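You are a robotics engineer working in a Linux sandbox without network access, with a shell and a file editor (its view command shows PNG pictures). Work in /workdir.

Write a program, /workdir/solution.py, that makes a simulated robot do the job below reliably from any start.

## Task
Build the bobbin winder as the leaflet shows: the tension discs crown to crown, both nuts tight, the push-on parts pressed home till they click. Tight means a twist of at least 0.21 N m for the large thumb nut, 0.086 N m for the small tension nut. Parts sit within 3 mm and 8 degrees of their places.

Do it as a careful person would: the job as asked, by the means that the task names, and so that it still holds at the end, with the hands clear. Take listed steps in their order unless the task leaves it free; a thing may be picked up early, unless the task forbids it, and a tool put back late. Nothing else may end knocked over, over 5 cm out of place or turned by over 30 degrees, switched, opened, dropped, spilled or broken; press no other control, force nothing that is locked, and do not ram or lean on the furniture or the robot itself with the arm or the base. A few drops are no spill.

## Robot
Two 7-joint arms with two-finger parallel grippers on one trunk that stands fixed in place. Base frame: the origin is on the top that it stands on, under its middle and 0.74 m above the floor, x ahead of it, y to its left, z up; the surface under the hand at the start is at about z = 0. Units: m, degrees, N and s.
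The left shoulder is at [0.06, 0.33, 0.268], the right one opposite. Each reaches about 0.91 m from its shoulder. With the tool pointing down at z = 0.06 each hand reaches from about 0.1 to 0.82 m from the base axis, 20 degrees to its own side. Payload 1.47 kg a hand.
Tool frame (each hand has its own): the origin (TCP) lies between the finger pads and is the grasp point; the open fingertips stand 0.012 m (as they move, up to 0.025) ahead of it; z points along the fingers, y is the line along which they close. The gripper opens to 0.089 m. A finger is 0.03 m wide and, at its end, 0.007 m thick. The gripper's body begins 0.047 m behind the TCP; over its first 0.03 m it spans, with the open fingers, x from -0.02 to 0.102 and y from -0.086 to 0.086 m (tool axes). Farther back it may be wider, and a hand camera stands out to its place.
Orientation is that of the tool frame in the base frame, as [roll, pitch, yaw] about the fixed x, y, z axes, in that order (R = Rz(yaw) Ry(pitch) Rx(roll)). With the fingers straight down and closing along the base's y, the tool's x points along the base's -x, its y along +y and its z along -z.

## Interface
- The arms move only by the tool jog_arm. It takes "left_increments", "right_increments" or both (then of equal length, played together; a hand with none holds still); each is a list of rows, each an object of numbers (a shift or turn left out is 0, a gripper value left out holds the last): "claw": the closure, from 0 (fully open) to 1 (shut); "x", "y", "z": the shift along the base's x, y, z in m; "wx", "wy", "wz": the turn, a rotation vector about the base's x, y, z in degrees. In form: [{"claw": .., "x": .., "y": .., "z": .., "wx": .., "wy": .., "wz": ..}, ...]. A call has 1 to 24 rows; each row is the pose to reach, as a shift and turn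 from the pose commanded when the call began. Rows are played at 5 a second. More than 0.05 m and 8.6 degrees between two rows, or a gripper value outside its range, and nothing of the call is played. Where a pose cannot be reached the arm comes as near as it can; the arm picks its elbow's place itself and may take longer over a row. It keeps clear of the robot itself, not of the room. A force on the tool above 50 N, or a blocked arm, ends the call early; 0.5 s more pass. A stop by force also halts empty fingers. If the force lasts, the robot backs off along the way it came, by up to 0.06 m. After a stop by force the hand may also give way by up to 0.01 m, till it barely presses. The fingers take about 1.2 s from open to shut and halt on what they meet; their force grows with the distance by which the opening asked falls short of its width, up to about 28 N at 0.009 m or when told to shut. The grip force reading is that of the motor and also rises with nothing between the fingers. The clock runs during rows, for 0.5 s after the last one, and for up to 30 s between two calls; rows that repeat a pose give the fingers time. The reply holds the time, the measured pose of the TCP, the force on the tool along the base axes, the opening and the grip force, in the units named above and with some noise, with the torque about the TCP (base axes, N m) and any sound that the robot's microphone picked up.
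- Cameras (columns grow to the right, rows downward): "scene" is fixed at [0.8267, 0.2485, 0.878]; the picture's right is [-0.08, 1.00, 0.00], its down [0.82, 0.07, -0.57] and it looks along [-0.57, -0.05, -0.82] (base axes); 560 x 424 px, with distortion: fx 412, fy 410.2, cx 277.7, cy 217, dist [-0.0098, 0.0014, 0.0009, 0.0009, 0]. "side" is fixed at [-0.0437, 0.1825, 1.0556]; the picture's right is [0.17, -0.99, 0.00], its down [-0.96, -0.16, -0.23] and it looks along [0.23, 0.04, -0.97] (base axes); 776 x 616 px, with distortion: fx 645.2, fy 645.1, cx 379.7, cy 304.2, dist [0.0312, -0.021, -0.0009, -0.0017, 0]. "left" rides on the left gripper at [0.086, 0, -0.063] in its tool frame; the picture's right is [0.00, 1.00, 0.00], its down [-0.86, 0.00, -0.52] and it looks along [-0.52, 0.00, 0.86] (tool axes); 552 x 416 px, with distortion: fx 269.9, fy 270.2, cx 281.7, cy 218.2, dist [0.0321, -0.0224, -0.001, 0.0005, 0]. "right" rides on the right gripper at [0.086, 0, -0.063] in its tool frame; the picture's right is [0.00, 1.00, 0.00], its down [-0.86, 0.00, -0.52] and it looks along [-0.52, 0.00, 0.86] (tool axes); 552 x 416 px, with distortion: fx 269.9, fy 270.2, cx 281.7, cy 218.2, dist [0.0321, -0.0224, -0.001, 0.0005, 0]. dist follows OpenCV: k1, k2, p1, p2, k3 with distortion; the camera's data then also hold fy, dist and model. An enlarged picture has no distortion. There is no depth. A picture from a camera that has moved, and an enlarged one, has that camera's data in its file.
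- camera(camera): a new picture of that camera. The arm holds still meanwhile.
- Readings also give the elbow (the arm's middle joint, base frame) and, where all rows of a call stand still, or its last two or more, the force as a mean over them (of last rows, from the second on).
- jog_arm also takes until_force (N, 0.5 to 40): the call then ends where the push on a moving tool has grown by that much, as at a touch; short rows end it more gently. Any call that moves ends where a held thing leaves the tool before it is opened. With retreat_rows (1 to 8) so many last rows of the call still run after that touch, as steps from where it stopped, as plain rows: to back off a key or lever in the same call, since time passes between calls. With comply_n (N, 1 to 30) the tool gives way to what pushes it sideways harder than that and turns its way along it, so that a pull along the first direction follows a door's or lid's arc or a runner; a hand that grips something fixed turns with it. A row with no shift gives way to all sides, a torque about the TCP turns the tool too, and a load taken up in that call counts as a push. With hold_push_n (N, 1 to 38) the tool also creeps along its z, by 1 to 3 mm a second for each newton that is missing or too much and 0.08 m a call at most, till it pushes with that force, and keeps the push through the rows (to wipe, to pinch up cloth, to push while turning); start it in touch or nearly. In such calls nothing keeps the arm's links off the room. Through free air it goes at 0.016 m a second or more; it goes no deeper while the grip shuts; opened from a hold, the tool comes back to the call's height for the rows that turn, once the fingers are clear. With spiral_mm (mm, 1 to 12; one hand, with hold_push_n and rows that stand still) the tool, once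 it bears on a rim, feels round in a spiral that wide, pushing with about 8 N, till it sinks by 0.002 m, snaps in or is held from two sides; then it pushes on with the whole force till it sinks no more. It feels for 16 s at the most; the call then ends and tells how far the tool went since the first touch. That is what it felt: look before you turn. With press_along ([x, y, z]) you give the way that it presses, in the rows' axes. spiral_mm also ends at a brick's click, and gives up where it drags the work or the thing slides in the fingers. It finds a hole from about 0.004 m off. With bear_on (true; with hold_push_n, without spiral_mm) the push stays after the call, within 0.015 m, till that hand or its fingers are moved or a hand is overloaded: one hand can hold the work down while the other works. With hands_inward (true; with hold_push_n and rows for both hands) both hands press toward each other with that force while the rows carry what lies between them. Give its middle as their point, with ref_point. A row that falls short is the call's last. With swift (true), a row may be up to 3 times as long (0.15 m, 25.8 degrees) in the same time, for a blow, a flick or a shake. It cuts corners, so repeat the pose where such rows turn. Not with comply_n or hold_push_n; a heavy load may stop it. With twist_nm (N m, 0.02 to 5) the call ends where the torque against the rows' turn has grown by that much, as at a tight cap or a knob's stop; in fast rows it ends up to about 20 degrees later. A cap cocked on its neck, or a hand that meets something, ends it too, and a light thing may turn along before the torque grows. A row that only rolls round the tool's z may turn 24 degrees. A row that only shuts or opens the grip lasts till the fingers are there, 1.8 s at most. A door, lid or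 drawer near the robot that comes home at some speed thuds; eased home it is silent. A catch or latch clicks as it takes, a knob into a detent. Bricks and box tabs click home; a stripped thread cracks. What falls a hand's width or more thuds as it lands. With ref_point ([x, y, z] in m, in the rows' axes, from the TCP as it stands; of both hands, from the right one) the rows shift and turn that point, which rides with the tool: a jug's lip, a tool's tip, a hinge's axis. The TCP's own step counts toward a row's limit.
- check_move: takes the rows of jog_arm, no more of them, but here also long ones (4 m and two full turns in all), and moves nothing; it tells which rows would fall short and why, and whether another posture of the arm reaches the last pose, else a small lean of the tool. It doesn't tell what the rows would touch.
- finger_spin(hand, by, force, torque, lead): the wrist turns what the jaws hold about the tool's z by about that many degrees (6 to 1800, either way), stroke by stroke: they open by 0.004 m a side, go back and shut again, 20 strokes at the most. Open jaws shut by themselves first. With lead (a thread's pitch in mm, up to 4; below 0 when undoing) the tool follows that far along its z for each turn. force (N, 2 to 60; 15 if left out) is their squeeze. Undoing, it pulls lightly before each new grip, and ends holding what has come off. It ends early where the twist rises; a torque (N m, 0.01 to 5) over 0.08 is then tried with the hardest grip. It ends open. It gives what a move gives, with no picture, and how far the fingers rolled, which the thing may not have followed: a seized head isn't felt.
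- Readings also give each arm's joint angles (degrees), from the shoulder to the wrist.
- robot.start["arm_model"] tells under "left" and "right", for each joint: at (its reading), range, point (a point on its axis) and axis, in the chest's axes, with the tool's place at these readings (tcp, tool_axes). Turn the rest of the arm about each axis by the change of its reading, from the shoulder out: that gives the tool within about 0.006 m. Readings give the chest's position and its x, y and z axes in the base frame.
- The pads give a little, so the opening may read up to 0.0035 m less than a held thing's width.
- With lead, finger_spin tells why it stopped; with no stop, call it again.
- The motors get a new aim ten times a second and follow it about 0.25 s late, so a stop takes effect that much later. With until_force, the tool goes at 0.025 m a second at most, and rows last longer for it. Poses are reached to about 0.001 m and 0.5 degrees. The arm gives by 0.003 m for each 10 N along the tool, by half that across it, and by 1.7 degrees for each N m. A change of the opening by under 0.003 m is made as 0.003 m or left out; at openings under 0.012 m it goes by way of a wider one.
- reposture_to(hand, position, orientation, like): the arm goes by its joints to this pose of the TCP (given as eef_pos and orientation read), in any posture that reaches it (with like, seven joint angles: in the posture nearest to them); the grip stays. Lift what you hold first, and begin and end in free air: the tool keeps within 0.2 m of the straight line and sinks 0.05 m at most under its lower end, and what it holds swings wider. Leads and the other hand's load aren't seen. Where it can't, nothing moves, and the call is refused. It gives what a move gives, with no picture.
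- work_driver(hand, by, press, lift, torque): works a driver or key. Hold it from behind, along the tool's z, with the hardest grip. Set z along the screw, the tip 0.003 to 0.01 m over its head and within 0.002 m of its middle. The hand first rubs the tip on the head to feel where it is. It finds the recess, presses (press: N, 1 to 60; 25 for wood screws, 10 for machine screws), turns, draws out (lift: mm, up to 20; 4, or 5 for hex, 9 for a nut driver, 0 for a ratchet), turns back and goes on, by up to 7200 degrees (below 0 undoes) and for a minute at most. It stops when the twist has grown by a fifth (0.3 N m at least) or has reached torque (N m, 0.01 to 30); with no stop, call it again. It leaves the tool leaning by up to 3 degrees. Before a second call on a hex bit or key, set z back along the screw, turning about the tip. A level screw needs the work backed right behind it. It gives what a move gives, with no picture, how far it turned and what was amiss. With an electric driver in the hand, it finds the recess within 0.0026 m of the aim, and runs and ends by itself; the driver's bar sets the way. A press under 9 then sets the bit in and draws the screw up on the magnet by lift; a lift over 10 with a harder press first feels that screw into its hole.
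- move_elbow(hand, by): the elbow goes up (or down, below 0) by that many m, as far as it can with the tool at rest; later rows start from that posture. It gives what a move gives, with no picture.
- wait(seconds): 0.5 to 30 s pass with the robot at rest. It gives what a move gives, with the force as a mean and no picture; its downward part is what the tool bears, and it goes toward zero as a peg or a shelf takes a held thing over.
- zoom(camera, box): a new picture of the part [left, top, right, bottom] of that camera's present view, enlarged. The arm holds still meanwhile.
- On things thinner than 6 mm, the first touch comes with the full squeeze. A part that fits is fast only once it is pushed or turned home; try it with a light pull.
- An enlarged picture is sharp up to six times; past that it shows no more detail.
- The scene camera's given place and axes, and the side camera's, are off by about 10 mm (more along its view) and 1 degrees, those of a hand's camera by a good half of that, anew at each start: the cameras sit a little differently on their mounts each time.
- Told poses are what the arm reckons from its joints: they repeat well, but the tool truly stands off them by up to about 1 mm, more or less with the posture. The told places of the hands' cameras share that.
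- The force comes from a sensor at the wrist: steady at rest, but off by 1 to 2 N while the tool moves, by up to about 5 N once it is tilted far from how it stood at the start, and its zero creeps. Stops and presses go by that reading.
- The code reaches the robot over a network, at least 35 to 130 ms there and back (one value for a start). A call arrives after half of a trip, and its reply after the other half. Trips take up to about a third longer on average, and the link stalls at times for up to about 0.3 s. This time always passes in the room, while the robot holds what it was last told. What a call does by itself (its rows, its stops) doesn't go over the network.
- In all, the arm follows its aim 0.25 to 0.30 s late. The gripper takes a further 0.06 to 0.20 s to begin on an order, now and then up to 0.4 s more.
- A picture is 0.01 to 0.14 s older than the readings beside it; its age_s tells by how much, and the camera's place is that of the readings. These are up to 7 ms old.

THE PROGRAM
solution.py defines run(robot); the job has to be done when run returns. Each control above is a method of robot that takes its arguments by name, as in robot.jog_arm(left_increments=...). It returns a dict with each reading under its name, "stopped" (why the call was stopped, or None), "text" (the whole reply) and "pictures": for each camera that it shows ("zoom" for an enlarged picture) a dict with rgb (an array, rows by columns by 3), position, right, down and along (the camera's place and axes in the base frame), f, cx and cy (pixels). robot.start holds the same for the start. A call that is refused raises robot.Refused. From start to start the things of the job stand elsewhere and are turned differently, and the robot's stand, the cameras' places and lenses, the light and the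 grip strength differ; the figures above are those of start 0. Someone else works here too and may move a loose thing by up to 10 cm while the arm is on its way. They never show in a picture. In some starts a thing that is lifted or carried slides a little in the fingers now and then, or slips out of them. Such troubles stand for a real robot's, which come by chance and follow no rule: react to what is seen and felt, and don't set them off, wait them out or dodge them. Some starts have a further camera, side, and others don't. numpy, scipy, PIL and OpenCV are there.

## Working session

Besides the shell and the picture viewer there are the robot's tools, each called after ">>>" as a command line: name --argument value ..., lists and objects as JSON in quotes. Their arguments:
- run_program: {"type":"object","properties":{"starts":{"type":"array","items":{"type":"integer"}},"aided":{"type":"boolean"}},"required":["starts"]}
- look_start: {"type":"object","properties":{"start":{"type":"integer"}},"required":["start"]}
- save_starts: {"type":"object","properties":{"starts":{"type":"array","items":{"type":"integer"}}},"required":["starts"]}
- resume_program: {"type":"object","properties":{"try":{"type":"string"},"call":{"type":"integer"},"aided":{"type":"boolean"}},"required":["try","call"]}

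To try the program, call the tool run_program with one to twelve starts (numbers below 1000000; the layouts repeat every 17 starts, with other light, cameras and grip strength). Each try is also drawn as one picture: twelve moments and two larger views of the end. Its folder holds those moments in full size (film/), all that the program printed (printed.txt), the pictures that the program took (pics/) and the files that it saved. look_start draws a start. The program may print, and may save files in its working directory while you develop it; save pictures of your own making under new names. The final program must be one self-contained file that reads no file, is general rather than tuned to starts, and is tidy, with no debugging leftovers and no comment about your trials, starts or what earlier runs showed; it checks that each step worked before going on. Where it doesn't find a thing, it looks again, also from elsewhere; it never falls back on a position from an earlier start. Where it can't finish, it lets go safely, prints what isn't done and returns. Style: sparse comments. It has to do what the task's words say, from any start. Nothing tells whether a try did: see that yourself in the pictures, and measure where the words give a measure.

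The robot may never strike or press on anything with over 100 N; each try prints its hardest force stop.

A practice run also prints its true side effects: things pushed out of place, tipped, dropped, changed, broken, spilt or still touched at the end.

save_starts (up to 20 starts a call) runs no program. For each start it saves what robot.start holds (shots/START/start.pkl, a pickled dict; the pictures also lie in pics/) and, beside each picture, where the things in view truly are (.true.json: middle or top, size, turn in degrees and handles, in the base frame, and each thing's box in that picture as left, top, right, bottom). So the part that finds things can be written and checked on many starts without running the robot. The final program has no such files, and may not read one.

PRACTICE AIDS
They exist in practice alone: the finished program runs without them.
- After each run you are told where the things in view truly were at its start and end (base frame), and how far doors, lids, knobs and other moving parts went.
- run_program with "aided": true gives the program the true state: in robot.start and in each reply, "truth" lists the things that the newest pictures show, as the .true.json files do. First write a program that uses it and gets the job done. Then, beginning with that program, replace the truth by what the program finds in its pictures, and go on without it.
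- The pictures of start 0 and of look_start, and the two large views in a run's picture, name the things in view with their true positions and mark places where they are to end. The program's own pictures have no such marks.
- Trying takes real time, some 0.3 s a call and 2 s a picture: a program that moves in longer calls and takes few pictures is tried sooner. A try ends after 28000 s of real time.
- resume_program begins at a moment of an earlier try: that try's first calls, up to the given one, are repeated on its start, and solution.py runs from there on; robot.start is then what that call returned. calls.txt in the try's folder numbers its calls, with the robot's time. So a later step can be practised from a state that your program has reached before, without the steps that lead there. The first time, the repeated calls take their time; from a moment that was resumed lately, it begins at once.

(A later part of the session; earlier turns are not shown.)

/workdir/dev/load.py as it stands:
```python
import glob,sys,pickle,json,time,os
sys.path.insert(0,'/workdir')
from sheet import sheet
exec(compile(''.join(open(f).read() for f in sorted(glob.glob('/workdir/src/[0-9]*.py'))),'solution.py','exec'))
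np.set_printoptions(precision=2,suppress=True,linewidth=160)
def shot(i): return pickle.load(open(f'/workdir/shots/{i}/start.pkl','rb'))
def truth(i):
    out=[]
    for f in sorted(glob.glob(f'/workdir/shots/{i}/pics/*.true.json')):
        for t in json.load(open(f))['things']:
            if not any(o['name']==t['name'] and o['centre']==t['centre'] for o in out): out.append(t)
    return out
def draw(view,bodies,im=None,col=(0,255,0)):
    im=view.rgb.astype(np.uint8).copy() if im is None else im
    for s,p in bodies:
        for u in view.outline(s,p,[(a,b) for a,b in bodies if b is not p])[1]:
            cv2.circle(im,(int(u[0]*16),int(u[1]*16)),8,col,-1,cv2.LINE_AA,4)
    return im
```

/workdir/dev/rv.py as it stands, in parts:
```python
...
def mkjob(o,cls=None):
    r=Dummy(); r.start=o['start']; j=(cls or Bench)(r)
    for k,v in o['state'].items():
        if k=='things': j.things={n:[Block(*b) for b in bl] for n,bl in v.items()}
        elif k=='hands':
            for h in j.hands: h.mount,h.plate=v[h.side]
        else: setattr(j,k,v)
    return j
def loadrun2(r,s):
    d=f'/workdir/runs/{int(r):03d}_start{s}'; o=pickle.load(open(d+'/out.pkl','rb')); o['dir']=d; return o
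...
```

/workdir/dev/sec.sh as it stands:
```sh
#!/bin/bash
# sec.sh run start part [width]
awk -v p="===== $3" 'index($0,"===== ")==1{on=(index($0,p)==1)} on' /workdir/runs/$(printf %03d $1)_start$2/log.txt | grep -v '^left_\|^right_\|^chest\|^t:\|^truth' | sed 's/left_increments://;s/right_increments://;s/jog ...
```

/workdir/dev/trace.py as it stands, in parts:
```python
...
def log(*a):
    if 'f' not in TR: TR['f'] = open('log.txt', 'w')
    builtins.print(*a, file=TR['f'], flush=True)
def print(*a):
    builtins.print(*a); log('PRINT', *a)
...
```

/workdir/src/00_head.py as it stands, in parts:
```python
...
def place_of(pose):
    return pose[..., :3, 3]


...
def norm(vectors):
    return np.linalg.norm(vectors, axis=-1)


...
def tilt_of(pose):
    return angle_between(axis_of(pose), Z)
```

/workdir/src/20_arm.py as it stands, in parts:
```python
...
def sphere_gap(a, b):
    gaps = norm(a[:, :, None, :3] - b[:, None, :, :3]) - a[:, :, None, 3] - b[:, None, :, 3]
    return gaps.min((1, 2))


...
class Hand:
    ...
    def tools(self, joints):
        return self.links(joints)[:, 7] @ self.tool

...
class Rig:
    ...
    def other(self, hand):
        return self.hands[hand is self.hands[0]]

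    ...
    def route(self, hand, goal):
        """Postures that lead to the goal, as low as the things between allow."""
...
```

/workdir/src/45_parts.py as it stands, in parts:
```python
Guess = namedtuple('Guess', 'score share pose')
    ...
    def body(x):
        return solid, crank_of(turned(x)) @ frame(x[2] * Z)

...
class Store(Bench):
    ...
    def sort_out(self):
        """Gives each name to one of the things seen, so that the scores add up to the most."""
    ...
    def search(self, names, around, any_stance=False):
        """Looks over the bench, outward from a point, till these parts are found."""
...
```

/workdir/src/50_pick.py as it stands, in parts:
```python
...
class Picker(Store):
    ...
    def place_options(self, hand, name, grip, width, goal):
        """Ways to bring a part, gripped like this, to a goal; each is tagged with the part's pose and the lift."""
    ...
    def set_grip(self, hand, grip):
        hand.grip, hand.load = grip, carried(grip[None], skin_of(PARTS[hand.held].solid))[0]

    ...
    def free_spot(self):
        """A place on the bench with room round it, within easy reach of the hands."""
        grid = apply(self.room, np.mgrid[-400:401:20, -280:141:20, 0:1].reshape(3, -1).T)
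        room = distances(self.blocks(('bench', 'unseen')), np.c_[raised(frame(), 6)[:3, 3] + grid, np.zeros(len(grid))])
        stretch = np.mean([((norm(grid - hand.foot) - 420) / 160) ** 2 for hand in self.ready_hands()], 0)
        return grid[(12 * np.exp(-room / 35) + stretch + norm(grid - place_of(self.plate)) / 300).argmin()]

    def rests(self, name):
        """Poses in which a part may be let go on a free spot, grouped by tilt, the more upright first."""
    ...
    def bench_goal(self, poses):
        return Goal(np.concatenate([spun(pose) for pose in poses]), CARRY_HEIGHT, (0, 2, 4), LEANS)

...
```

View /workdir/v/a.png

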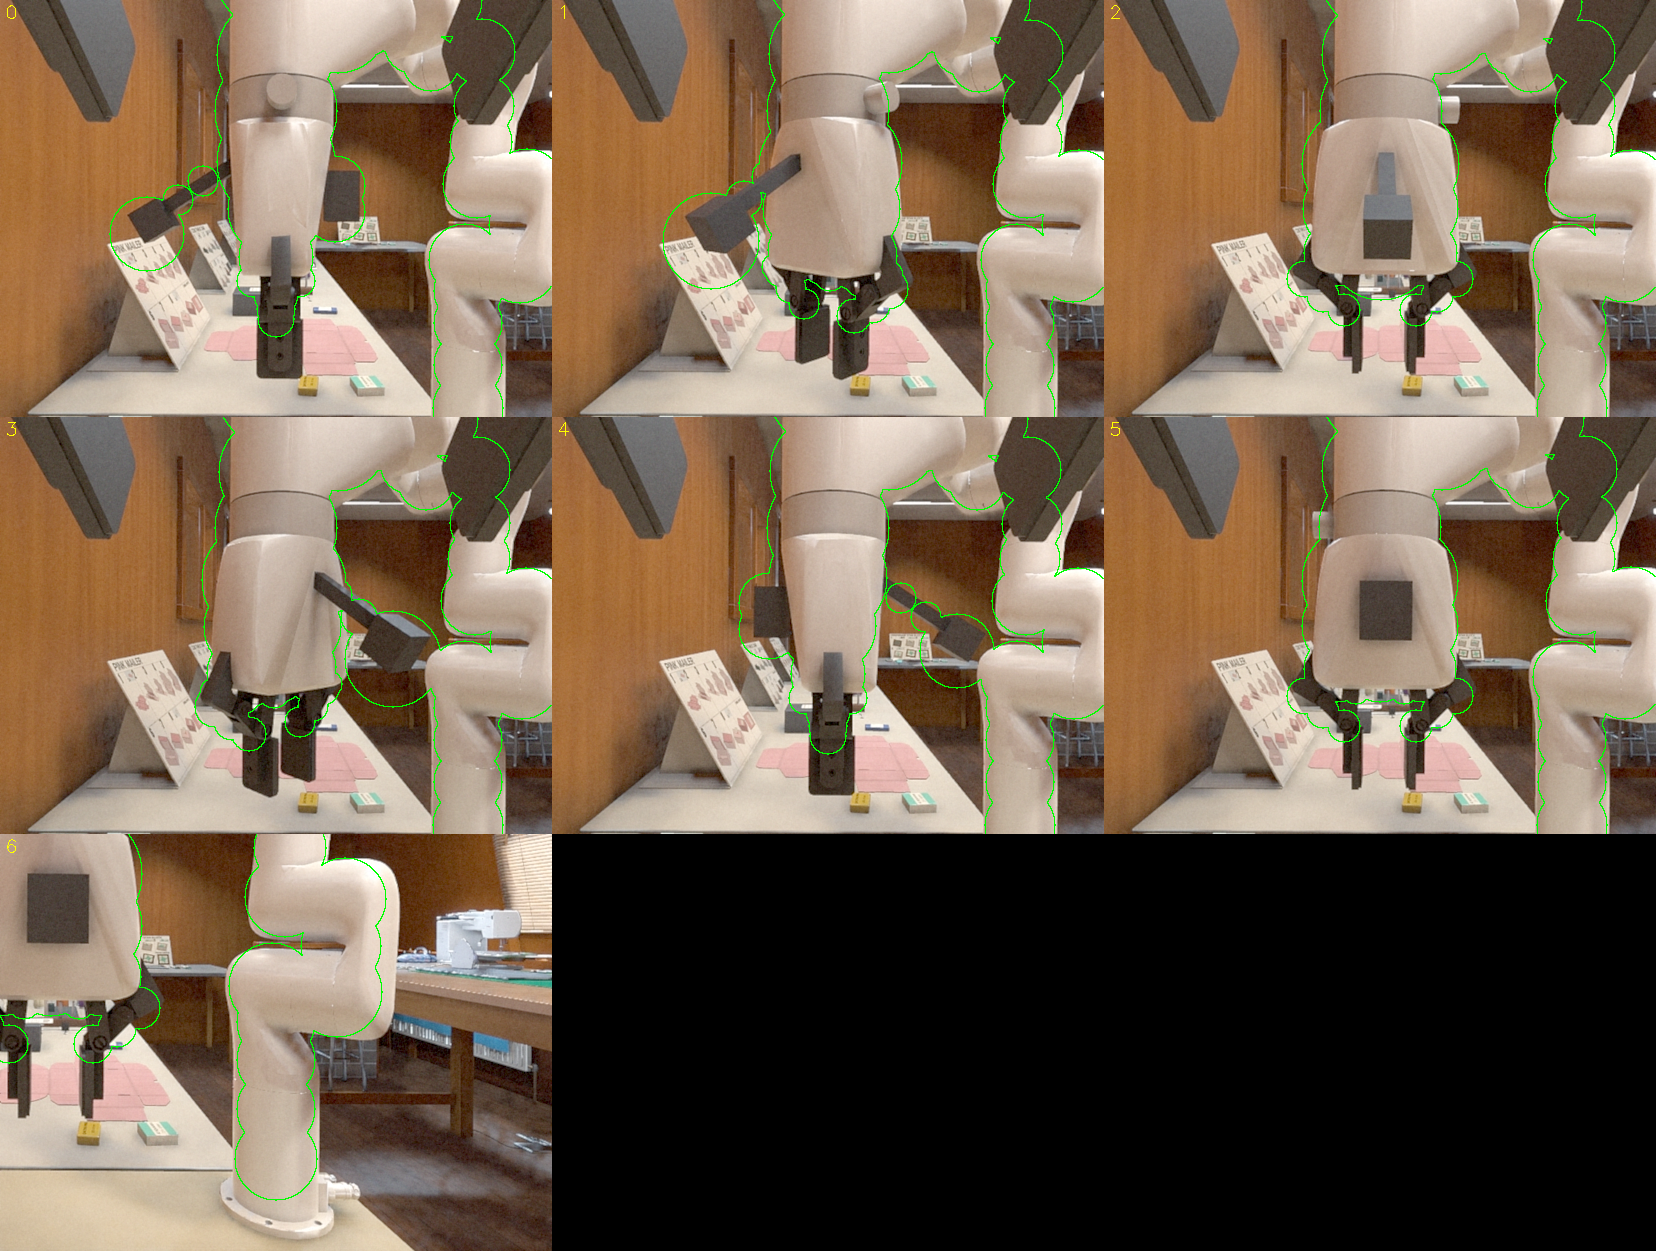

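```bash
cd /workdir; grep -n " 38[3-7]\.[0-9] s" runs/018_start4/calls.txt; cat > solution.py <<'E'
import numpy as np
def run(robot):
    def show(tag, r): print(tag, r['right_eef_pos'], r['right_contact_force'], r['right_ft_torque'], '| left', r['left_contact_force'])
    show('rest', robot.wait(seconds=1))
    for d in ((0, -.004, 0), (0, -.004, 0), (0, .008, 0), (0, .002, 0), (0, -.002, 0), (0,0,.03), (0,0,.03), (0,0,.03), (0,0,.03)):
        robot.jog_arm(right_increments=[dict(zip('xyz', d))] * 3); show(d, robot.wait(seconds=1))
E
```

```text
331:331 384.8 s reposture_to
332:332 384.9 s check_move
333:333 386.0 s wait
334:334 386.1 s zoom
335:335 386.9 s zoom
336:336 387.0 s zoom
```

>>> resume_program --try "018_start4" --call 333

```text
start 4: the program ran to its end; ended at 411 s after 19 calls; force stops 0; side effects: bw wheel is still touched; picture: runs/020_start4/film.png
truly, at the start (base frame, m): axle bush middle [0.188, 0.417, 0.012], turned -44.0 degrees; drive wheel middle [0.237, 0.133, 0.013], turned 10.0 degrees; flat washer middle [0.08, -0.04, 0.021], turned -90.0 degrees; steel bobbin middle [0.239, 0.412, 0.006], turned -69.0 degrees; tension disc middle [0.08, -0.095, 0.022], turned -90.0 degrees; tension disc middle [0.08, -0.15, 0.022], turned -90.0 degrees; tension spring middle [0.161, -0.103, 0.019], turned -89.0 degrees; felt pad middle [0.135, -0.04, 0.022], turned -90.0 degrees; mint thread spool middle [0.29, -0.027, 0.028], turned -35.0 degrees; large thumb nut middle [-0.029, 0.277, 0.008], turned 19.0 degrees; crank knob middle [0.074, 0.455, 0.01], turned -31.0 degrees; rubber tyre middle [0.135, -0.15, 0.024], turned -90.0 degrees; small tension nut middle [0.261, 0.302, 0.006], turned -55.0 degrees; guide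 post middle [-0.048, -0.14, 0.007], turned 50.0 degrees; spool pin middle [0.19, -0.04, 0.047], turned -90.0 degrees; spool stopper middle [0.19, -0.15, 0.027], turned -90.0 degrees
truly, at the end (base frame, m): axle bush middle [0.115, 0.22, 0.03], turned -118.0 degrees; drive wheel middle [0.116, 0.22, 0.204], turned -93.0 degrees; flat washer middle [0.08, -0.04, 0.021], turned -90.0 degrees; bobbin spindle middle [0.115, 0.15, 0.034], turned -176.0 degrees; steel bobbin middle [0.115, 0.15, 0.044], turned -174.0 degrees; tension disc middle [0.08, -0.095, 0.022], turned -90.0 degrees; tension disc middle [0.08, -0.15, 0.022], turned -90.0 degrees; tension spring middle [0.161, -0.103, 0.019], turned -89.0 degrees; felt pad middle [0.135, -0.04, 0.022], turned -90.0 degrees; mint thread spool middle [0.29, -0.027, 0.028], turned -35.0 degrees; large thumb nut middle [-0.029, 0.277, 0.008], turned 19.0 degrees; crank knob middle [0.074, 0.455, 0.01], turned -31.0 degrees; rubber tyre middle [0.115, 0.15, 0.023], turned -12.0 degrees; small tension nut middle [0.261, 0.302, 0.006], turned -55.0 degrees; guide post middle [-0.048, -0.14, 0.007], turned 50.0 degrees; spool pin middle [0.19, -0.04, 0.047], turned -90.0 degrees
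rest [0.1154, 0.2191, 0.1072] [0.5, -4.5, -1.7] [0.01, 0.01, 0.03] | left [-0.5, -0.2, 0.1]
(0, -0.004, 0) [0.1154, 0.2167, 0.1073] [-0.1, -0.6, -3.1] [0.11, 0.01, 0.01] | left [-0.3, -0.3, 0.1]
(0, -0.004, 0) [0.1157, 0.2128, 0.1074] [0.3, -0.4, -2.9] [0.07, 0.06, -0.01] | left [-0.6, -0.2, 0.1]
(0, 0.008, 0) [0.1153, 0.2188, 0.1068] [-0.1, -4.5, -2.0] [-0.09, -0.07, 0.05] | left [-0.5, -0.1, 0.2]
(0, 0.002, 0) [0.1154, 0.2189, 0.107] [0.2, -8.6, -0.8] [-0.07, -0.01, 0.1] | left [-0.6, -0.2, 0.0]
(0, -0.002, 0) [0.1155, 0.2188, 0.1068] [-0.1, -7.1, -0.7] [0.01, 0.02, 0.1] | left [-0.7, -0.2, 0.0]
(0, 0, 0.03) [0.1152, 0.2205, 0.1377] [0.1, -0.2, -2.8] [0.03, 0.03, 0.0] | left [-0.6, -0.2, 0.1]
(0, 0, 0.03) [0.1154, 0.2206, 0.1673] [-0.6, -0.3, -3.3] [0.05, -0.07, 0.0] | left [-0.8, -0.2, 0.0]
(0, 0, 0.03) [0.1156, 0.2205, 0.1974] [-0.6, -0.1, -3.5] [0.03, -0.08, 0.0] | left [-0.7, 0.0, 0.0]
(0, 0, 0.03) [0.1154, 0.2204, 0.2275] [-0.7, 0.1, -3.1] [0.0, -0.09, 0.0] | left [-0.7, -0.2, 0.1]
```

```bash
cd /workdir; cat > solution.py <<'E'
import numpy as np
def run(robot):
    def show(tag, r): print(tag, r['right_eef_pos'], r['right_contact_force'], r['right_ft_torque'], '| left', r['left_joint angles'][:3])
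    def jog(d, **k): return robot.jog_arm(right_increments=[dict(zip('xyz', map(float, d)))] * 2, **k)
    def to(p):
        r = robot.wait(seconds=.5); jog(np.array(p) / 1000 - r['right_eef_pos'])
    def probe(x, z):
        to((x, 208, z))
        r = robot.jog_arm(right_increments=[dict(y=.002 * k) for k in range(1, 17)], until_force=3)
        show(f'probe {x} {z} {bool(r["stopped"])}', r); to((x, 208, z))
    to((115, 208, 107))
    for z in (107, 115, 123, 131, 150): probe(115, z)
    for x in (100, 85, 70, 100, 130): probe(x, 107)
    r = robot.reposture_to(hand='left', position=[.233, .4304, .42], orientation=[180, 0, 180], like=[37, -73, -28, 139, -29, 109, -42])
    for x in (115, 100, 85, 70, 100, 130): probe(x, 107)
E
```

```text
(no output)
```

>>> resume_program --try "018_start4" --call 333

```text
start 4: the program ran to its end; ended at 488 s after 83 calls; force stops 0; side effects: bw wheel is still touched; picture: runs/021_start4/film.png
truly, at the start (base frame, m): axle bush middle [0.188, 0.417, 0.012], turned -44.0 degrees; drive wheel middle [0.237, 0.133, 0.013], turned 10.0 degrees; flat washer middle [0.08, -0.04, 0.021], turned -90.0 degrees; steel bobbin middle [0.239, 0.412, 0.006], turned -69.0 degrees; tension disc middle [0.08, -0.095, 0.022], turned -90.0 degrees; tension disc middle [0.08, -0.15, 0.022], turned -90.0 degrees; tension spring middle [0.161, -0.103, 0.019], turned -89.0 degrees; felt pad middle [0.135, -0.04, 0.022], turned -90.0 degrees; mint thread spool middle [0.29, -0.027, 0.028], turned -35.0 degrees; large thumb nut middle [-0.029, 0.277, 0.008], turned 19.0 degrees; crank knob middle [0.074, 0.455, 0.01], turned -31.0 degrees; rubber tyre middle [0.135, -0.15, 0.024], turned -90.0 degrees; small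 tension nut middle [0.261, 0.302, 0.006], turned -55.0 degrees; guide post middle [-0.048, -0.14, 0.007], turned 50.0 degrees; spool pin middle [0.19, -0.04, 0.047], turned -90.0 degrees; spool stopper middle [0.19, -0.15, 0.027], turned -90.0 degrees
truly, at the end (base frame, m): axle bush middle [0.115, 0.22, 0.03], turned -118.0 degrees; drive wheel middle [0.13, 0.207, 0.084], turned -93.0 degrees; flat washer middle [0.08, -0.04, 0.021], turned -90.0 degrees; bobbin spindle middle [0.115, 0.15, 0.034], turned -176.0 degrees; steel bobbin middle [0.115, 0.15, 0.044], turned -174.0 degrees; tension disc middle [0.08, -0.095, 0.022], turned -90.0 degrees; tension disc middle [0.08, -0.15, 0.022], turned -90.0 degrees; tension spring middle [0.161, -0.103, 0.019], turned -89.0 degrees; felt pad middle [0.135, -0.04, 0.022], turned -90.0 degrees; mint thread spool middle [0.29, -0.027, 0.028], turned -35.0 degrees; large thumb nut middle [-0.029, 0.277, 0.008], turned 19.0 degrees; crank knob middle [0.074, 0.455, 0.01], turned -31.0 degrees; rubber tyre middle [0.115, 0.15, 0.023], turned -12.0 degrees; small tension nut middle [0.261, 0.302, 0.006], turned -55.0 degrees; guide post middle [-0.048, -0.14, 0.007], turned 50.0 degrees; spool pin middle [0.19, -0.04, 0.047], turned -90.0 degrees
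probe 115 107 True [0.115, 0.2187, 0.1066] [0.0, -1.2, -2.9] [0.08, 0.0, 0.01] | left [80.5, -50.5, -31.5]
probe 115 115 True [0.1147, 0.2185, 0.116] [0.1, -0.9, -2.7] [0.06, -0.03, -0.01] | left [80.5, -50.5, -31.5]
probe 115 123 True [0.1152, 0.2201, 0.1234] [0.1, -0.3, -3.2] [0.05, 0.03, 0.0] | left [80.5, -50.5, -31.5]
probe 115 131 False [0.115, 0.2272, 0.1312] [0.0, -0.1, -3.2] [0.02, 0.01, 0.0] | left [80.5, -50.5, -31.5]
probe 115 150 False [0.1155, 0.2253, 0.1499] [-0.1, -0.8, -3.3] [0.12, -0.01, 0.0] | left [80.5, -50.5, -31.5]
probe 100 107 True [0.0995, 0.214, 0.1077] [-0.1, -0.6, -3.2] [0.04, -0.01, -0.01] | left [80.5, -50.5, -31.5]
probe 85 107 False [0.085, 0.2128, 0.1069] [0.1, -1.4, -2.8] [0.09, -0.03, -0.01] | left [80.5, -50.5, -31.5]
probe 70 107 False [0.0708, 0.2102, 0.1064] [0.1, -0.3, -3.2] [0.05, 0.02, 0.0] | left [80.5, -50.5, -31.5]
probe 100 107 True [0.0997, 0.214, 0.1065] [0.1, -0.3, -3.0] [0.02, 0.02, 0.0] | left [80.5, -50.5, -31.5]
probe 130 107 True [0.1303, 0.2246, 0.107] [-0.3, -0.8, -3.0] [0.05, -0.04, 0.01] | left [80.5, -50.5, -31.5]
probe 115 107 True [0.1151, 0.2188, 0.1066] [-0.3, -1.4, -3.3] [0.05, -0.07, 0.0] | left [66.1, -73.1, -24.6]
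probe 100 107 True [0.1002, 0.2143, 0.1079] [0.3, -1.4, -2.4] [0.07, 0.05, 0.0] | left [66.1, -73.1, -24.6]
probe 85 107 True [0.0849, 0.2128, 0.107] [-0.1, -0.7, -3.2] [-0.03, 0.01, 0.0] | left [66.1, -73.1, -24.6]
probe 70 107 False [0.0705, 0.2103, 0.1065] [-0.3, -0.2, -3.1] [0.03, -0.03, -0.01] | left [66.1, -73.1, -24.6]
probe 100 107 True [0.1004, 0.2143, 0.108] [0.0, -1.0, -2.7] [0.05, 0.03, 0.0] | left [66.1, -73.1, -24.6]
probe 130 107 True [0.1301, 0.2245, 0.1071] [0.3, -0.9, -3.1] [0.08, 0.0, -0.01] | left [66.1, -73.1, -24.6]
```

```bash
cd /workdir; cat > solution.py <<'E'
import numpy as np
def run(robot):
    def jog(d, **k):
        n = int(np.linalg.norm(d) / .03) + 1
        return robot.jog_arm(right_increments=[dict(zip('xyz', map(float, d * min(i / n, 1)))) for i in range(1, n + 2)], **k)
    def to(p):
        r = robot.wait(seconds=.5); jog(np.array(p) / 1000 - r['right_eef_pos'])
    def probe(angle, z):
        u = np.array([np.cos(np.radians(angle)), np.sin(np.radians(angle)), 0]); p = np.array([60, 330, z + 36.3]) + 140 * u
        to(p)
        r = robot.jog_arm(right_increments=[dict(x=-.002 * k * u[0], y=-.002 * k * u[1]) for k in range(1, 15)], until_force=3)
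        print(angle, z, bool(r['stopped']), r['right_eef_pos'], round(np.linalg.norm(1000 * np.array(r['right_eef_pos'][:2]) - [60, 330]) - 55, 1), r['right_contact_force']); to(p)
    to((125, 205, 107)); to((195, 260, 107))
    for z in (70, 50, 40, 32, 26, 20, 14): probe(-28, z)
    for z in (14, 20, 30, 50, 70): probe(0, z)
    for a in (-15, -28, -40, -50): probe(a, 70)
E
```

```text
(no output)
```

>>> resume_program --try "018_start4" --call 333

```text
start 4: the program ran to its end; ended at 489 s after 84 calls; force stops 0; side effects: bw wheel is still touched; picture: runs/022_start4/film.png
truly, at the start (base frame, m): axle bush middle [0.188, 0.417, 0.012], turned -44.0 degrees; drive wheel middle [0.237, 0.133, 0.013], turned 10.0 degrees; flat washer middle [0.08, -0.04, 0.021], turned -90.0 degrees; steel bobbin middle [0.239, 0.412, 0.006], turned -69.0 degrees; tension disc middle [0.08, -0.095, 0.022], turned -90.0 degrees; tension disc middle [0.08, -0.15, 0.022], turned -90.0 degrees; tension spring middle [0.161, -0.103, 0.019], turned -89.0 degrees; felt pad middle [0.135, -0.04, 0.022], turned -90.0 degrees; mint thread spool middle [0.29, -0.027, 0.028], turned -35.0 degrees; large thumb nut middle [-0.029, 0.277, 0.008], turned 19.0 degrees; crank knob middle [0.074, 0.455, 0.01], turned -31.0 degrees; rubber tyre middle [0.135, -0.15, 0.024], turned -90.0 degrees; small tension nut middle [0.261, 0.302, 0.006], turned -55.0 degrees; guide post middle [-0.048, -0.14, 0.007], turned 50.0 degrees; spool pin middle [0.19, -0.04, 0.047], turned -90.0 degrees; spool stopper middle [0.19, -0.15, 0.027], turned -90.0 degrees
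truly, at the end (base frame, m): axle bush middle [0.115, 0.22, 0.03], turned -118.0 degrees; drive wheel middle [0.152, 0.222, 0.083], turned -95.0 degrees; flat washer middle [0.08, -0.04, 0.021], turned -90.0 degrees; bobbin spindle middle [0.115, 0.15, 0.034], turned -176.0 degrees; steel bobbin middle [0.115, 0.15, 0.044], turned -174.0 degrees; tension disc middle [0.08, -0.095, 0.022], turned -90.0 degrees; tension disc middle [0.08, -0.15, 0.022], turned -90.0 degrees; tension spring middle [0.161, -0.103, 0.019], turned -89.0 degrees; felt pad middle [0.135, -0.04, 0.022], turned -90.0 degrees; mint thread spool middle [0.29, -0.027, 0.028], turned -35.0 degrees; large thumb nut middle [-0.029, 0.277, 0.008], turned 19.0 degrees; crank knob middle [0.074, 0.455, 0.01], turned -31.0 degrees; rubber tyre middle [0.115, 0.15, 0.023], turned -12.0 degrees; small tension nut middle [0.261, 0.302, 0.006], turned -55.0 degrees; guide post middle [-0.048, -0.14, 0.007], turned 50.0 degrees; spool pin middle [0.19, -0.04, 0.047], turned -90.0 degrees
-28 70 True [0.1777, 0.2679, 0.1065] 78.1 [0.5, -0.8, -3.4]
-28 50 True [0.1775, 0.2679, 0.086] 77.9 [0.7, -0.1, -3.4]
-28 40 True [0.177, 0.2679, 0.0763] 77.5 [0.5, -0.5, -3.3]
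-28 32 True [0.1765, 0.2679, 0.0674] 77.0 [0.2, -0.5, -3.4]
-28 26 True [0.1752, 0.2683, 0.0616] 75.7 [0.1, -0.3, -3.3]
-28 20 False [0.1741, 0.2694, 0.0561] 74.2 [0.0, -0.4, -3.2]
-28 14 False [0.1741, 0.2704, 0.0505] 73.7 [0.4, 0.1, -1.8]
0 14 False [0.1928, 0.3299, 0.0497] 77.8 [0.1, -0.3, -3.3]
0 20 False [0.1925, 0.3306, 0.0564] 77.5 [0.0, -0.3, -3.0]
0 30 True [0.1944, 0.3297, 0.0669] 79.4 [0.7, 0.1, -3.4]
0 50 True [0.1942, 0.3302, 0.0869] 79.2 [0.3, 0.1, -3.2]
0 70 True [0.1942, 0.3307, 0.107] 79.2 [0.8, 0.0, -3.1]
-15 70 True [0.1885, 0.2953, 0.1064] 78.1 [1.2, 0.1, -3.5]
-28 70 True [0.1767, 0.2688, 0.1063] 76.8 [0.7, -0.6, -3.6]
-40 70 True [0.1595, 0.2473, 0.1067] 74.4 [0.9, -1.3, -3.7]
-50 70 False [0.1418, 0.2319, 0.1062] 72.7 [-0.3, -0.5, -3.2]
```

```bash
cd /workdir/dev; cat >> rv.py <<'E'
import re
def job_at(r,s,i):
    """The job as it stood at view i of a run."""
    o=loadrun2(r,s); j=mkjob(o,Job); e=o['views'][i]
    j.built=dict(e['built']); j.sightings=[{n:Guess(50,1,p)} for n,p in e['loose'].items()]
    for line in open(o['dir']+'/log.txt'):
        if line.startswith(f'  view {i} '): break
        m=re.search(r'reposture_to hand:(\w+) like:(\[.*?\])',line)
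        if m: j.hands[m[1]=='right'].joints=np.radians(eval(m[2]))
    for k,h in enumerate(j.hands):
        if 'joints' in e: h.joints=e['joints'][k]
        h.pose=h.aim=h.tools(h.joints[None])[0]
    h=j.busy=j.hands[e['side']=='right']; h.width=e['width']
    if e['held']: h.held,h.held_width=e['held'],e['width']; j.set_grip(h,e['grip'])
    j.sort_out()
    return o,j,h
E
cat > t_x.py <<'E'
from rv import *
o,j,h=job_at(18,2,123)
name='guide post'
print(j.free_spot(),h.grip)
for poses in j.rests(name):
    g=j.bench_goal(poses); op=j.place_options(h,name,h.grip,h.held_width,g)
    print(tilt_of(poses[0]),len(op),[(round(x.cost,1),np.degrees(x.joints).round().tolist()) for x in op[:5]])
    for x in op[:4]:
        postures = np.vstack([np.linspace(h.joints, x.joints, 6), x.low_joints]); ot=j.other(h)
        print('gap',sphere_gap(j.body(ot,ot.joints)[:,5:],j.body(h,postures).reshape(1,-1,4)),'route',j.route(h,x.joints) is not None)
print(np.degrees(j.other(h).joints),place_of(j.other(h).pose), j.room, j.leaflet)
E
python3 t_x.py
```

```text
[-124.68  115.6     0.  ] [[ 0.   0.  -1.  34.5]
 [-0.   1.   0.  -0. ]
 [ 1.   0.   0.  18.2]
 [ 0.   0.   0.   1. ]]
89.99999999999201 13 [(np.float64(4.2), [133.0, -24.0, -0.0, 165.0, 0.0, 39.0, 88.0]), (np.float64(4.3), [130.0, -26.0, -0.0, 167.0, 0.0, 40.0, -5.0]), (np.float64(4.3), [129.0, -25.0, -0.0, 166.0, 0.0, 40.0, -51.0]), (np.float64(4.3), [133.0, -22.0, 0.0, 163.0, -0.0, 38.0, 133.0]), (np.float64(4.4), [129.0, -23.0, -0.0, 164.0, -0.0, 39.0, -96.0])]
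gap [58.44] route False
gap [58.44] route False
gap [58.44] route False
gap [58.44] route False
179.99999999999696 0 []
[ 45. -36.   0. 117.   0.  99.  90.] [ 252.63 -137.64  419.35] [[ -0.72   0.7    0.   328.64]
 [ -0.7   -0.72   0.   165.6 ]
 [  0.     0.     1.     0.  ]
 [  0.     0.     0.     1.  ]] (array([[ -0.74,   0.68,   0.  , 477.85],
       [ -0.68,  -0.74,   0.  ,  17.52],
       [  0.  ,   0.  ,   1.  ,   0.  ],
       [  0.  ,   0.  ,   0.  ,   1.  ]]), np.float64(238.0))
```

```bash
cd /workdir; grep -h REFUSED runs/018_start*/log.txt | sed 's/.*} //' | cut -c1-330 | sort | uniq -c; dev/sec.sh 18 5 wheel 200 | head -32; echo; dev/sec.sh 18 6 "large nut" 200 | head -24
```

```text
     13 reposture_to was refused: it found no way there; nothing moved
===== wheel 279.3 21.868406536
 [284.4] reposture_to hand:left like:[14, 24, 0, 106, 0, 50, 59] -> [600.3 196.9 104. ] w28.0 F [-0.1 -0.1 -0.1] dq 1.0 | 
 [285.6] jog 2r:claw=0.52 -> [600.3 196.8 104.2] w42.8 F [-0.1 -0.1 -0.1] | 
 [286.7] wait seconds:0.5 -> [600.3 196.8 104.2] w42.8 F [-0.1 0. -0.1] | 
 view 72 left at [600. 197. 6.] 143.0
 seen [600. 197. 6.] [('wheel', 730, 0.88, 0, [599.5, 195.7, 5.5])]
 crank False [26.89 0.14 -0.02] (0.6475312440391274, 58.13185608623121)
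PICK wheel left cost 2.5 lean 0 off [-0.52 -0.99 -0.01] [ 0. -0. -11.43] grip [ 0. 0. 36.35]
 [289.5] reposture_to hand:left like:[14, 24, 0, 106, 0, 50, 69] -> [598.9 195.4 103.9] w42.8 F [ 0. -0.2 -0.5] dq 2.0 | 
 [290.6] jog 2r:claw=0.52 -> [599. 195.6 104. ] w42.8 F [ 0. -0.2 -0.4] | 
 [291.6] wait seconds:0.5 -> [599. 195.6 104. ] w42.8 F [ 0. -0.2 -0.2] | 
 view 73 left at [599. 196. 6.] 143.0
 seen [599. 196. 6.] [('wheel', 704, 0.86, 0, [599.4, 195.7, 5.5])]
 crank False [26.69 0.16 -0. ] (0.7296661269815391, 58.13185608623121)
PICK wheel left cost 2.4 lean 0 off [-0.07 0.06 0. ] [-0. 0. -0.01] grip [ 0. -0. 36.35]
 [293.0] jog 2r:x=-0.07 y=0.06 z=-49.30 wx=-0.00 wy=0.00 wz=-0.01 -> [599.2 195.5 55.1] w42.8 F [0. 0.1 0.1] | 
 [294.5] jog 4r:z=-15.70 until_force:4 -> [599. 195.5 38.9] w42.8 F [-0.3 0. 0. ] | 
 [295.7] jog 3r:z=-3.00 until_force:3 -> [599.3 195.5 36.7] w42.8 F [0.1 0. 0. ] | 
 [297.5] jog 3r:claw=1.00 -> [599.3 195.5 36.6] w0.0 F [ 0. -0.1 -0.1] | 
PRINT MISHAP 297.5 the fingers missed the wheel
 [299.3] jog 2r:claw=0.52 -> [599.3 195.5 36.6] w43.2 F [0. 0. 0.] | 
 [300.5] jog 2r:z=68.00 -> [599.4 196.4 104.8] w43.2 F [-0.3 -0.1 -0.3] | 
 [302.1] reposture_to hand:left like:[8, 14, 0, 96, 0, 71, 98] -> [599.1 255. 253.4] w43.2 F [-0.8 0.1 -0.3] dq 1.0 | 
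 [303.9] jog 2r:claw=0.00 -> [599.3 254.9 252.6] w88.8 F [-0.2 -0.1 -0.3] | 
 [304.9] wait seconds:0.5 -> [599.3 254.9 252.6] w88.8 F [-0.2 0.1 -0.2] | 
 view 74 left at [599. 196. 8.] 300
 view 75 left at [646. 129. 8.] 80
 seen [646. 129. 8.] [('wheel', 551, 0.82, 0, [638.7, 138.6, 5.5])]
 view 76 left at [630. 76. 8.] 80
 seen [630. 76. 8.] []
 [307.3] reposture_to hand:left like:[18, 34, 0, 91, 0, 55, 108] -> [639.2 138.7 104.3] w88.8 F [ 0.1 0.1 -0.2] dq 1.0 | 
 [309.1] jog 2r:claw=0.52 -> [638.7 138.2 104.4] w42.8 F [-0.2 -0.2 0. ] | 

===== large nut 409.5 33.386710566
 [412.6] reposture_to hand:left like:[54, -52, -33, 115, -27, 110, -142] -> [321.3 399.7 420.2] w32.5 F [ 0.3 -0.4 -0.2] dq 1.0 | 
 [415.2] reposture_to hand:right like:[75, 20, 0, 115, 0, 46, 150] -> [198.3 174.9 96.9] w28.0 F [ 0.1 -0.5 -0.9] dq 0.0 | 
 [416.8] jog 2r:claw=0.56 -> [198.3 174.8 96.7] w38.9 F [ 0.2 -0.5 -1. ] | 
 [417.9] wait seconds:0.5 -> [198.3 174.8 96.7] w38.9 F [ 0.3 -0.4 -0.9] | 
 view 97 right at [198. 175. 8.] 52.800000000000004
 seen [198. 175. 8.] [('large nut', 66, 0.65, 0, [198.6, 175.1, 8.4])]
PICK large nut right cost 4.6 lean 0 off [ 0.26 0.14 -0. ] [-0. 0. 0.] grip [ 0. 0. 29.07]
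 [419.2] jog 2r:x=0.26 y=0.14 z=-49.00 wx=-0.00 wy=0.00 -> [198.3 174.8 47.8] w38.9 F [-0.1 -0.5 -0.6] | 
 [420.9] jog 5r:z=-16.00 until_force:4 -> [198.7 175.1 31.8] w38.9 F [ 0.2 -0.5 -1. ] | 
 [422.2] jog 3r:z=-3.00 until_force:3 -> [198.7 175. 28.6] w38.9 F [ 0.1 -0.4 -1.1] | 
 [424.1] jog 3r:claw=1.00 -> [198.7 174.9 28.6] w0.0 F [ 0. -0.4 -1. ] | 
PRINT MISHAP 424.1 the fingers missed the large nut
 [425.8] jog 2r:claw=0.56 -> [198.7 174.9 28.5] w38.9 F [ 0. -0.3 -1.1] | 
 [426.9] jog 2r:z=68.00 -> [198.4 174.4 97. ] w38.9 F [-0.1 -0.3 -1.1] | 
 [430.1] reposture_to hand:right like:[15, -56, 0, 142, 0, 94, 90] -> [ 252.4 -278.5 330.1] w38.9 F [ 0.1 -0.2 -0.7] dq 2.0 | 
 [431.8] reposture_to hand:left like:[63, -66, 0, 158, 0, 88, -117] -> [139.9 175. 252.3] w32.5 F [ 0.1 0.2 -0.6] dq 1.0 | 
 [433.7] jog 2r:claw=0.00 -> [139.9 174.9 252.4] w88.8 F [ 0.2 0.2 -0.3] | 
 [434.8] wait seconds:0.5 -> [139.9 174.9 252.4] w88.8 F [ 0.1 0.2 -0.3] | 
 view 98 left at [199. 175. 8.] 300
 view 99 left at [195. 230. 8.] 80
 seen [195. 230. 8.] [('large nut', 36, 0.48, 0, [190.9, 234.2, 8.4])]
 view 100 left at [352. 20. 20.] 80
 seen [352. 20. 20.] [('felt', 102, 0.8, 0, [340.0, 12.5, 22.0])]
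```

```bash
cd /workdir; dev/sec.sh 18 0 spindle 240 | head -14; echo; dev/sec.sh 18 3 "upper disc" 240 | head -14; echo;  dev/sec.sh 18 6 knob 200 | grep -v "wait\| jog" | head -70
```

```text
===== spindle 150.0 15.471180304
 [152.3] reposture_to hand:left like:[3, -5, 0, 146, 0, 39, 33] -> [436.6 311.1 99.7] w23.5 F [0.2 0. 0.1] dq 7.0 | 
 [154.5] jog 2r:claw=0.67 -> [436.7 312.1 100.8] w28.3 F [0.1 0.1 0. ] | 
 [155.6] wait seconds:0.5 -> [436.7 312.1 100.9] w28.3 F [ 0.4 0. -0.2] | 
 view 66 left at [437. 312. 11.] 61.49
 seen [437. 312. 11.] []
PRINT MISHAP 155.6 the spindle is not where it was
 [157.2] jog 2r:claw=0.59 -> [436.6 312.1 100.8] w36.5 F [ 0.2 0.2 -0.1] | 
 [158.8] reposture_to hand:left like:[2, -7, 0, 121, 0, 66, 2] -> [495.4 312.3 252.5] w36.5 F [ 0.1 -0.1 0.3] dq 2.0 | 
 [160.7] jog 2r:claw=0.00 -> [495.4 312.1 252.5] w88.8 F [0.1 0.3 0.3] | 
 [161.8] wait seconds:0.5 -> [495.4 312.1 252.5] w88.8 F [0.3 0.2 0.4] | 
 view 67 left at [437. 312. 8.] 300
 view 68 left at [406. 360. 8.] 80
 seen [406. 360. 8.] [('spindle', 118, 0.77, 0, [396.9, 364.3, 11.2])]

===== upper disc 673.0 40.648333607
 [675.8] reposture_to hand:left like:[63, 11, 0, 123, 0, 45, -102] -> [280.8 -99.3 112.3] w32.9 F [-0.7 0. 0.1] dq 2.0 | 
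 [677.8] jog 2r:claw=0.58 -> [ 280.1 -100. 112.2] w36.7 F [-0.7 -0.2 0.5] | 
 [678.9] wait seconds:0.5 -> [ 280.1 -100. 112.1] w36.7 F [-0.9 0. 0.4] | 
 view 112 left at [ 280. -100. 23.] 50.6
 seen [ 280. -100. 23.] []
PRINT MISHAP 678.9 the upper disc is not where it was
 [680.4] jog 2r:claw=0.50 -> [ 280.1 -100. 112. ] w44.8 F [-0.7 -0.1 0.5] | 
 [681.8] reposture_to hand:left like:[69, -3, 0, 116, 0, 67, -111] -> [ 221.5 -100.3 253. ] w44.8 F [-0.4 -0.3 0.3] dq 7.0 | 
 [683.4] jog 2r:claw=0.00 -> [ 221.6 -100.4 252.8] w88.6 F [-0.5 -0.6 0.3] | 
 [684.4] wait seconds:0.5 -> [ 221.6 -100.4 252.8] w88.6 F [-0.5 -0.5 0.3] | 
 view 113 left at [ 280. -100. 8.] 300
 view 114 left at [435. 71. 8.] 80
 seen [435. 71. 8.] [('spring', 13, 0.43, 90, [449.9, 76.2, 6.3])]

===== knob 651.6 39.522134387
 [655.6] reposture_to hand:right like:[0, -56, 0, 142, 0, 94, 90] -> [ 259.8 -329.7 329.9] w35.3 F [ 0.2 -0.4 -0.6] dq 2.0 | 
 [658.3] reposture_to hand:left like:[13, -39, 0, 163, 0, 56, -47] -> [314.9 270.6 156.3] w88.8 F [-0.2 0.5 -0.1] dq 0.0 | 
 view 115 left at [315. 270. 38.] 140
 crank False [-2.05 0.1 -0.01] (0.6636403562767266, 58.13185608623121)
 crank True [-12.16 -0.21 0.01] (0.2724740039524057, 164.16975636476178)
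WHEEL [-70.25 1.03 6.22] tilt 0.2 bare 0.66 capped 0.27 angle -2.1
 common shift [ 1.76 -0.15 -0.05]
 [669.1] reposture_to hand:left like:[-84, -12, 39, 151, 30, 83, -164] -> [264.5 391.1 122.5] w88.8 F [-0.7 -0.2 -0.3] dq 5.0 | 
 [670.1] reposture_to hand:left like:[-84, -7, 40, 152, 30, 77, -163] -> [264.4 391.3 96.9] w88.8 F [-0.7 0. -0.1] dq 5.0 | 
 view 116 left at [262. 376. 10.] 59.400000000000006
 seen [262. 376. 10.] [('knob', 61, 0.72, 86, [262.6, 376.5, 10.1])]
PICK knob left cost 8.2 lean 46 off [0.99 0.3 0. ] [-0. -0.02 0.28] grip [ 8.63 0. 38. ]
 view 117 left at [263. 377. 10.] 56.0
GRIP knob rest firm [ 0.19 0.38 0.07 0.09 0.13 -0.6 ] 0.77 free [ 0.06 0.39 0.23 0.09 0.66 -0.62] 0.76
 truth-est (tool axes) crank knob [0.43 0.55 0.55] 86 86
 [686.3] reposture_to hand:left like:[-77, -11, 33, 151, 30, 82, -162] -> [265.8 392. 122.6] w20.7 F [-0.7 0.1 -0.2] dq 1.0 | 
 [690.4] reposture_to hand:left like:[47, -5, 0, 144, -28, 73, -29] -> [312.3 209.9 122. ] w20.7 F [-0.2 0.2 -1.1] dq 1.0 | 
 [691.3] reposture_to hand:left like:[47, -2, 0, 145, -29, 71, -28] -> [311.9 209.8 106.8] w20.7 F [-0.4 0.3 -1.4] dq 1.0 | 
 view 118 left at [312. 228. 90.] 56.0
GRIP knob firm [-0.12 0.04 0.04 0.01 -0.24 -0.07] 0.83 free [-0.1 0.05 0.01 0.02 -0.29 -0.15] 0.81
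 truth-est (tool axes) crank knob [-0.76 -0.68 -0.2 ] 1 0
 view 119 left at [312. 228. 38.] 34
HOME knob [ 0.47 -1.43] 0.92 24
 ease h 22.42 off [-0.6 0.17] F [0. 0. 0.] drift [0. 0.] rot [ 0.19 -0.21 0. ] w 20.7 
 ease h 20.79 off [-0.14 -0.13] F [-0.2 0. 0.1] drift [-0.09 -0.3 ] rot [ 0.09 -0.21 0. ] w 20.7 
 ease h 18.69 off [0.06 0.16] F [-0.1 -0.1 -0.1] drift [-0.05 -0.37] rot [ 0.09 -0.21 0. ] w 20.7 
 ease h 16.29 off [0.35 0.26] F [ 0. -0.2 0.3] drift [-0.14 -0.35] rot [ 0.09 -0.21 0. ] w 20.7 
 ease h 14.52 off [-0.11 0.15] F [0.1 0.4 1. ] drift [-0.27 -0.2 ] rot [ 0.19 -0.21 0. ] w 20.7 
 ease h 14.29 off [-0.33 0.15] F [-0.8 1.2 6.2] drift [-0.33 -0.21] rot [ 0.39 -0.22 0. ] w 20.7 stuck
 ease h 11.30 off [-0.61 -0.71] F [2.4 0.8 1.1] drift [-0.5 -0.22] rot [ 0.11 0.1 -3.04] w 20.7 
 ease h 7.79 off [-0.64 0.08] F [-0.2 0.2 0.4] drift [ 0.14 -0.44] rot [ 0.1 -0.06 -1.47] w 20.7 
 ease h 6.96 off [-0.67 0.09] F [-1.7 2. 5.2] drift [ 0.07 -0.73] rot [ 0.3 0.01 -1.3 ] w 20.7 
 ease h 6.45 off [-0.66 0.19] F [-0.1 3.6 9.2] drift [-0.18 -0.83] rot [ 0.29 -0.22 -1.2 ] w 20.7 stuck
EASED knob h 6.45 way 16.4 lift 2.0 snaps 0
 [708.9] reposture_to hand:left like:[13, -39, 0, 163, 0, 56, -62] -> [313.7 271.2 156.1] w29.1 F [-0.4 0.3 -0.8] dq 1.0 | 
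 view 120 left at [314. 270. 38.] 140
 crank False [17.57 0.34 -0.01] (0.6631710849828513, 58.13185608623121)
 crank True [2.83 0.46 0.28] (0.6095739739812903, 150.34734487996673)
WHEEL [-70.59 0.46 5.68] tilt 2.2 bare 0.66 capped 0.61 angle 15.5
 common shift [ 1.7 -0.29 0.02]
 [715.3] reposture_to hand:left like:[18, -34, 0, 162, 0, 51, -57] -> [319.7 244.8 140.6] w88.5 F [-0.2 0.4 -0.8] dq 0.0 | 
 view 121 left at [324. 230. 54.] 75.80000000000001
 common shift [1.07 0.04 0.07]
CHECK knob [0.04 0.05 0.15 0.17 0.74 0. ] 0.08
 [720.8] reposture_to hand:left like:[24, -32, 0, 161, 0, 51, 84] -> [315.9 216.6 141.1] w88.5 F [-0.3 0.3 -0.3] dq 0.0 | 
 view 122 left at [324. 230. 54.] 75.80000000000001
 common shift [0.29 0.04 0.09]
CHECK knob [ 0.06 -0.16 1.1 -0.01 0.1 0. ] 0.18
 [725.0] reposture_to hand:left like:[-18, -35, 40, 157, 27, 54, 150] -> [336.8 222.4 141. ] w88.5 F [-0.3 0.4 -0.2] dq 0.0 | 
 view 123 left at [324. 230. 54.] 75.80000000000001
 common shift [ 0.36 -0.24 -0.42]
CHECK knob [0.06 0.01 1.2 0.35 0.78 0. ] 0.09
PRINT MISHAP 726.1 the knob is not in its place
 [732.5] reposture_to hand:left like:[13, -39, 0, 163, 0, 56, -32] -> [311.9 271.3 155.7] w88.5 F [-0.4 0.4 -0.6] dq 1.0 | 
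 view 124 left at [313. 271. 38.] 140
 crank False [ 1.95 0.08 -0.01] (0.2749364306494198, 58.13185608623121)
 crank True [-14.67 -0.14 2.78] (0.6083890946445226, 165.73613591228352)
WHEEL [-70.98 -0.25 5.26] tilt 2.3 bare 0.27 capped 0.61 angle 0.8
 common shift [ 1.38 0.08 -0.07]
 [736.6] reposture_to hand:left like:[21, -37, 0, 165, 0, 53, -24] -> [301.6 238.7 138.7] w88.5 F [-0.3 0.5 -0.7] dq 0.0 | 
 view 125 left at [313. 228. 52.] 75.80000000000001
 common shift [ 0.6 0.31 -0.31]
CHECK knob [-0.22 -0.67 3.98 -1. 1.34 0.01] 0.73
 [739.8] reposture_to hand:left like:[22, -33, 0, 163, 0, 50, 7] -> [312.4 227. 133.4] w88.5 F [-0.2 0.5 -1. ] dq 1.0 | 
 ease h 11.30 off [0.11 0.44] F [0. 0. 0.] drift [0. 0.] rot [ 0.15 0.17 -0.1 ] w 0.0 
 ease h 8.90 off [-0.25 -0.17] F [-0.4 -0.2 0.1] drift [-0.06 -0.22] rot [ 0.12 0.07 -0.1 ] w 0.0 
 ease h 6.90 off [-0.15 0.23] F [ 0. 0. -0.1] drift [ 0.02 -0.16] rot [ 0.12 0.07 -0.1 ] w 0.0 
 ease h 4.60 off [-0.29 0.14] F [ 0.1 0. -0.1] drift [ 0.09 -0.27] rot [ 0.15 0.17 -0.1 ] w 0.0 
 ease h 3.50 off [ 0.45 -0.57] F [-0.4 0.2 1.5] drift [ 0.25 -0.34] rot [ 0.12 0.07 -0.1 ] w 0.0 
```

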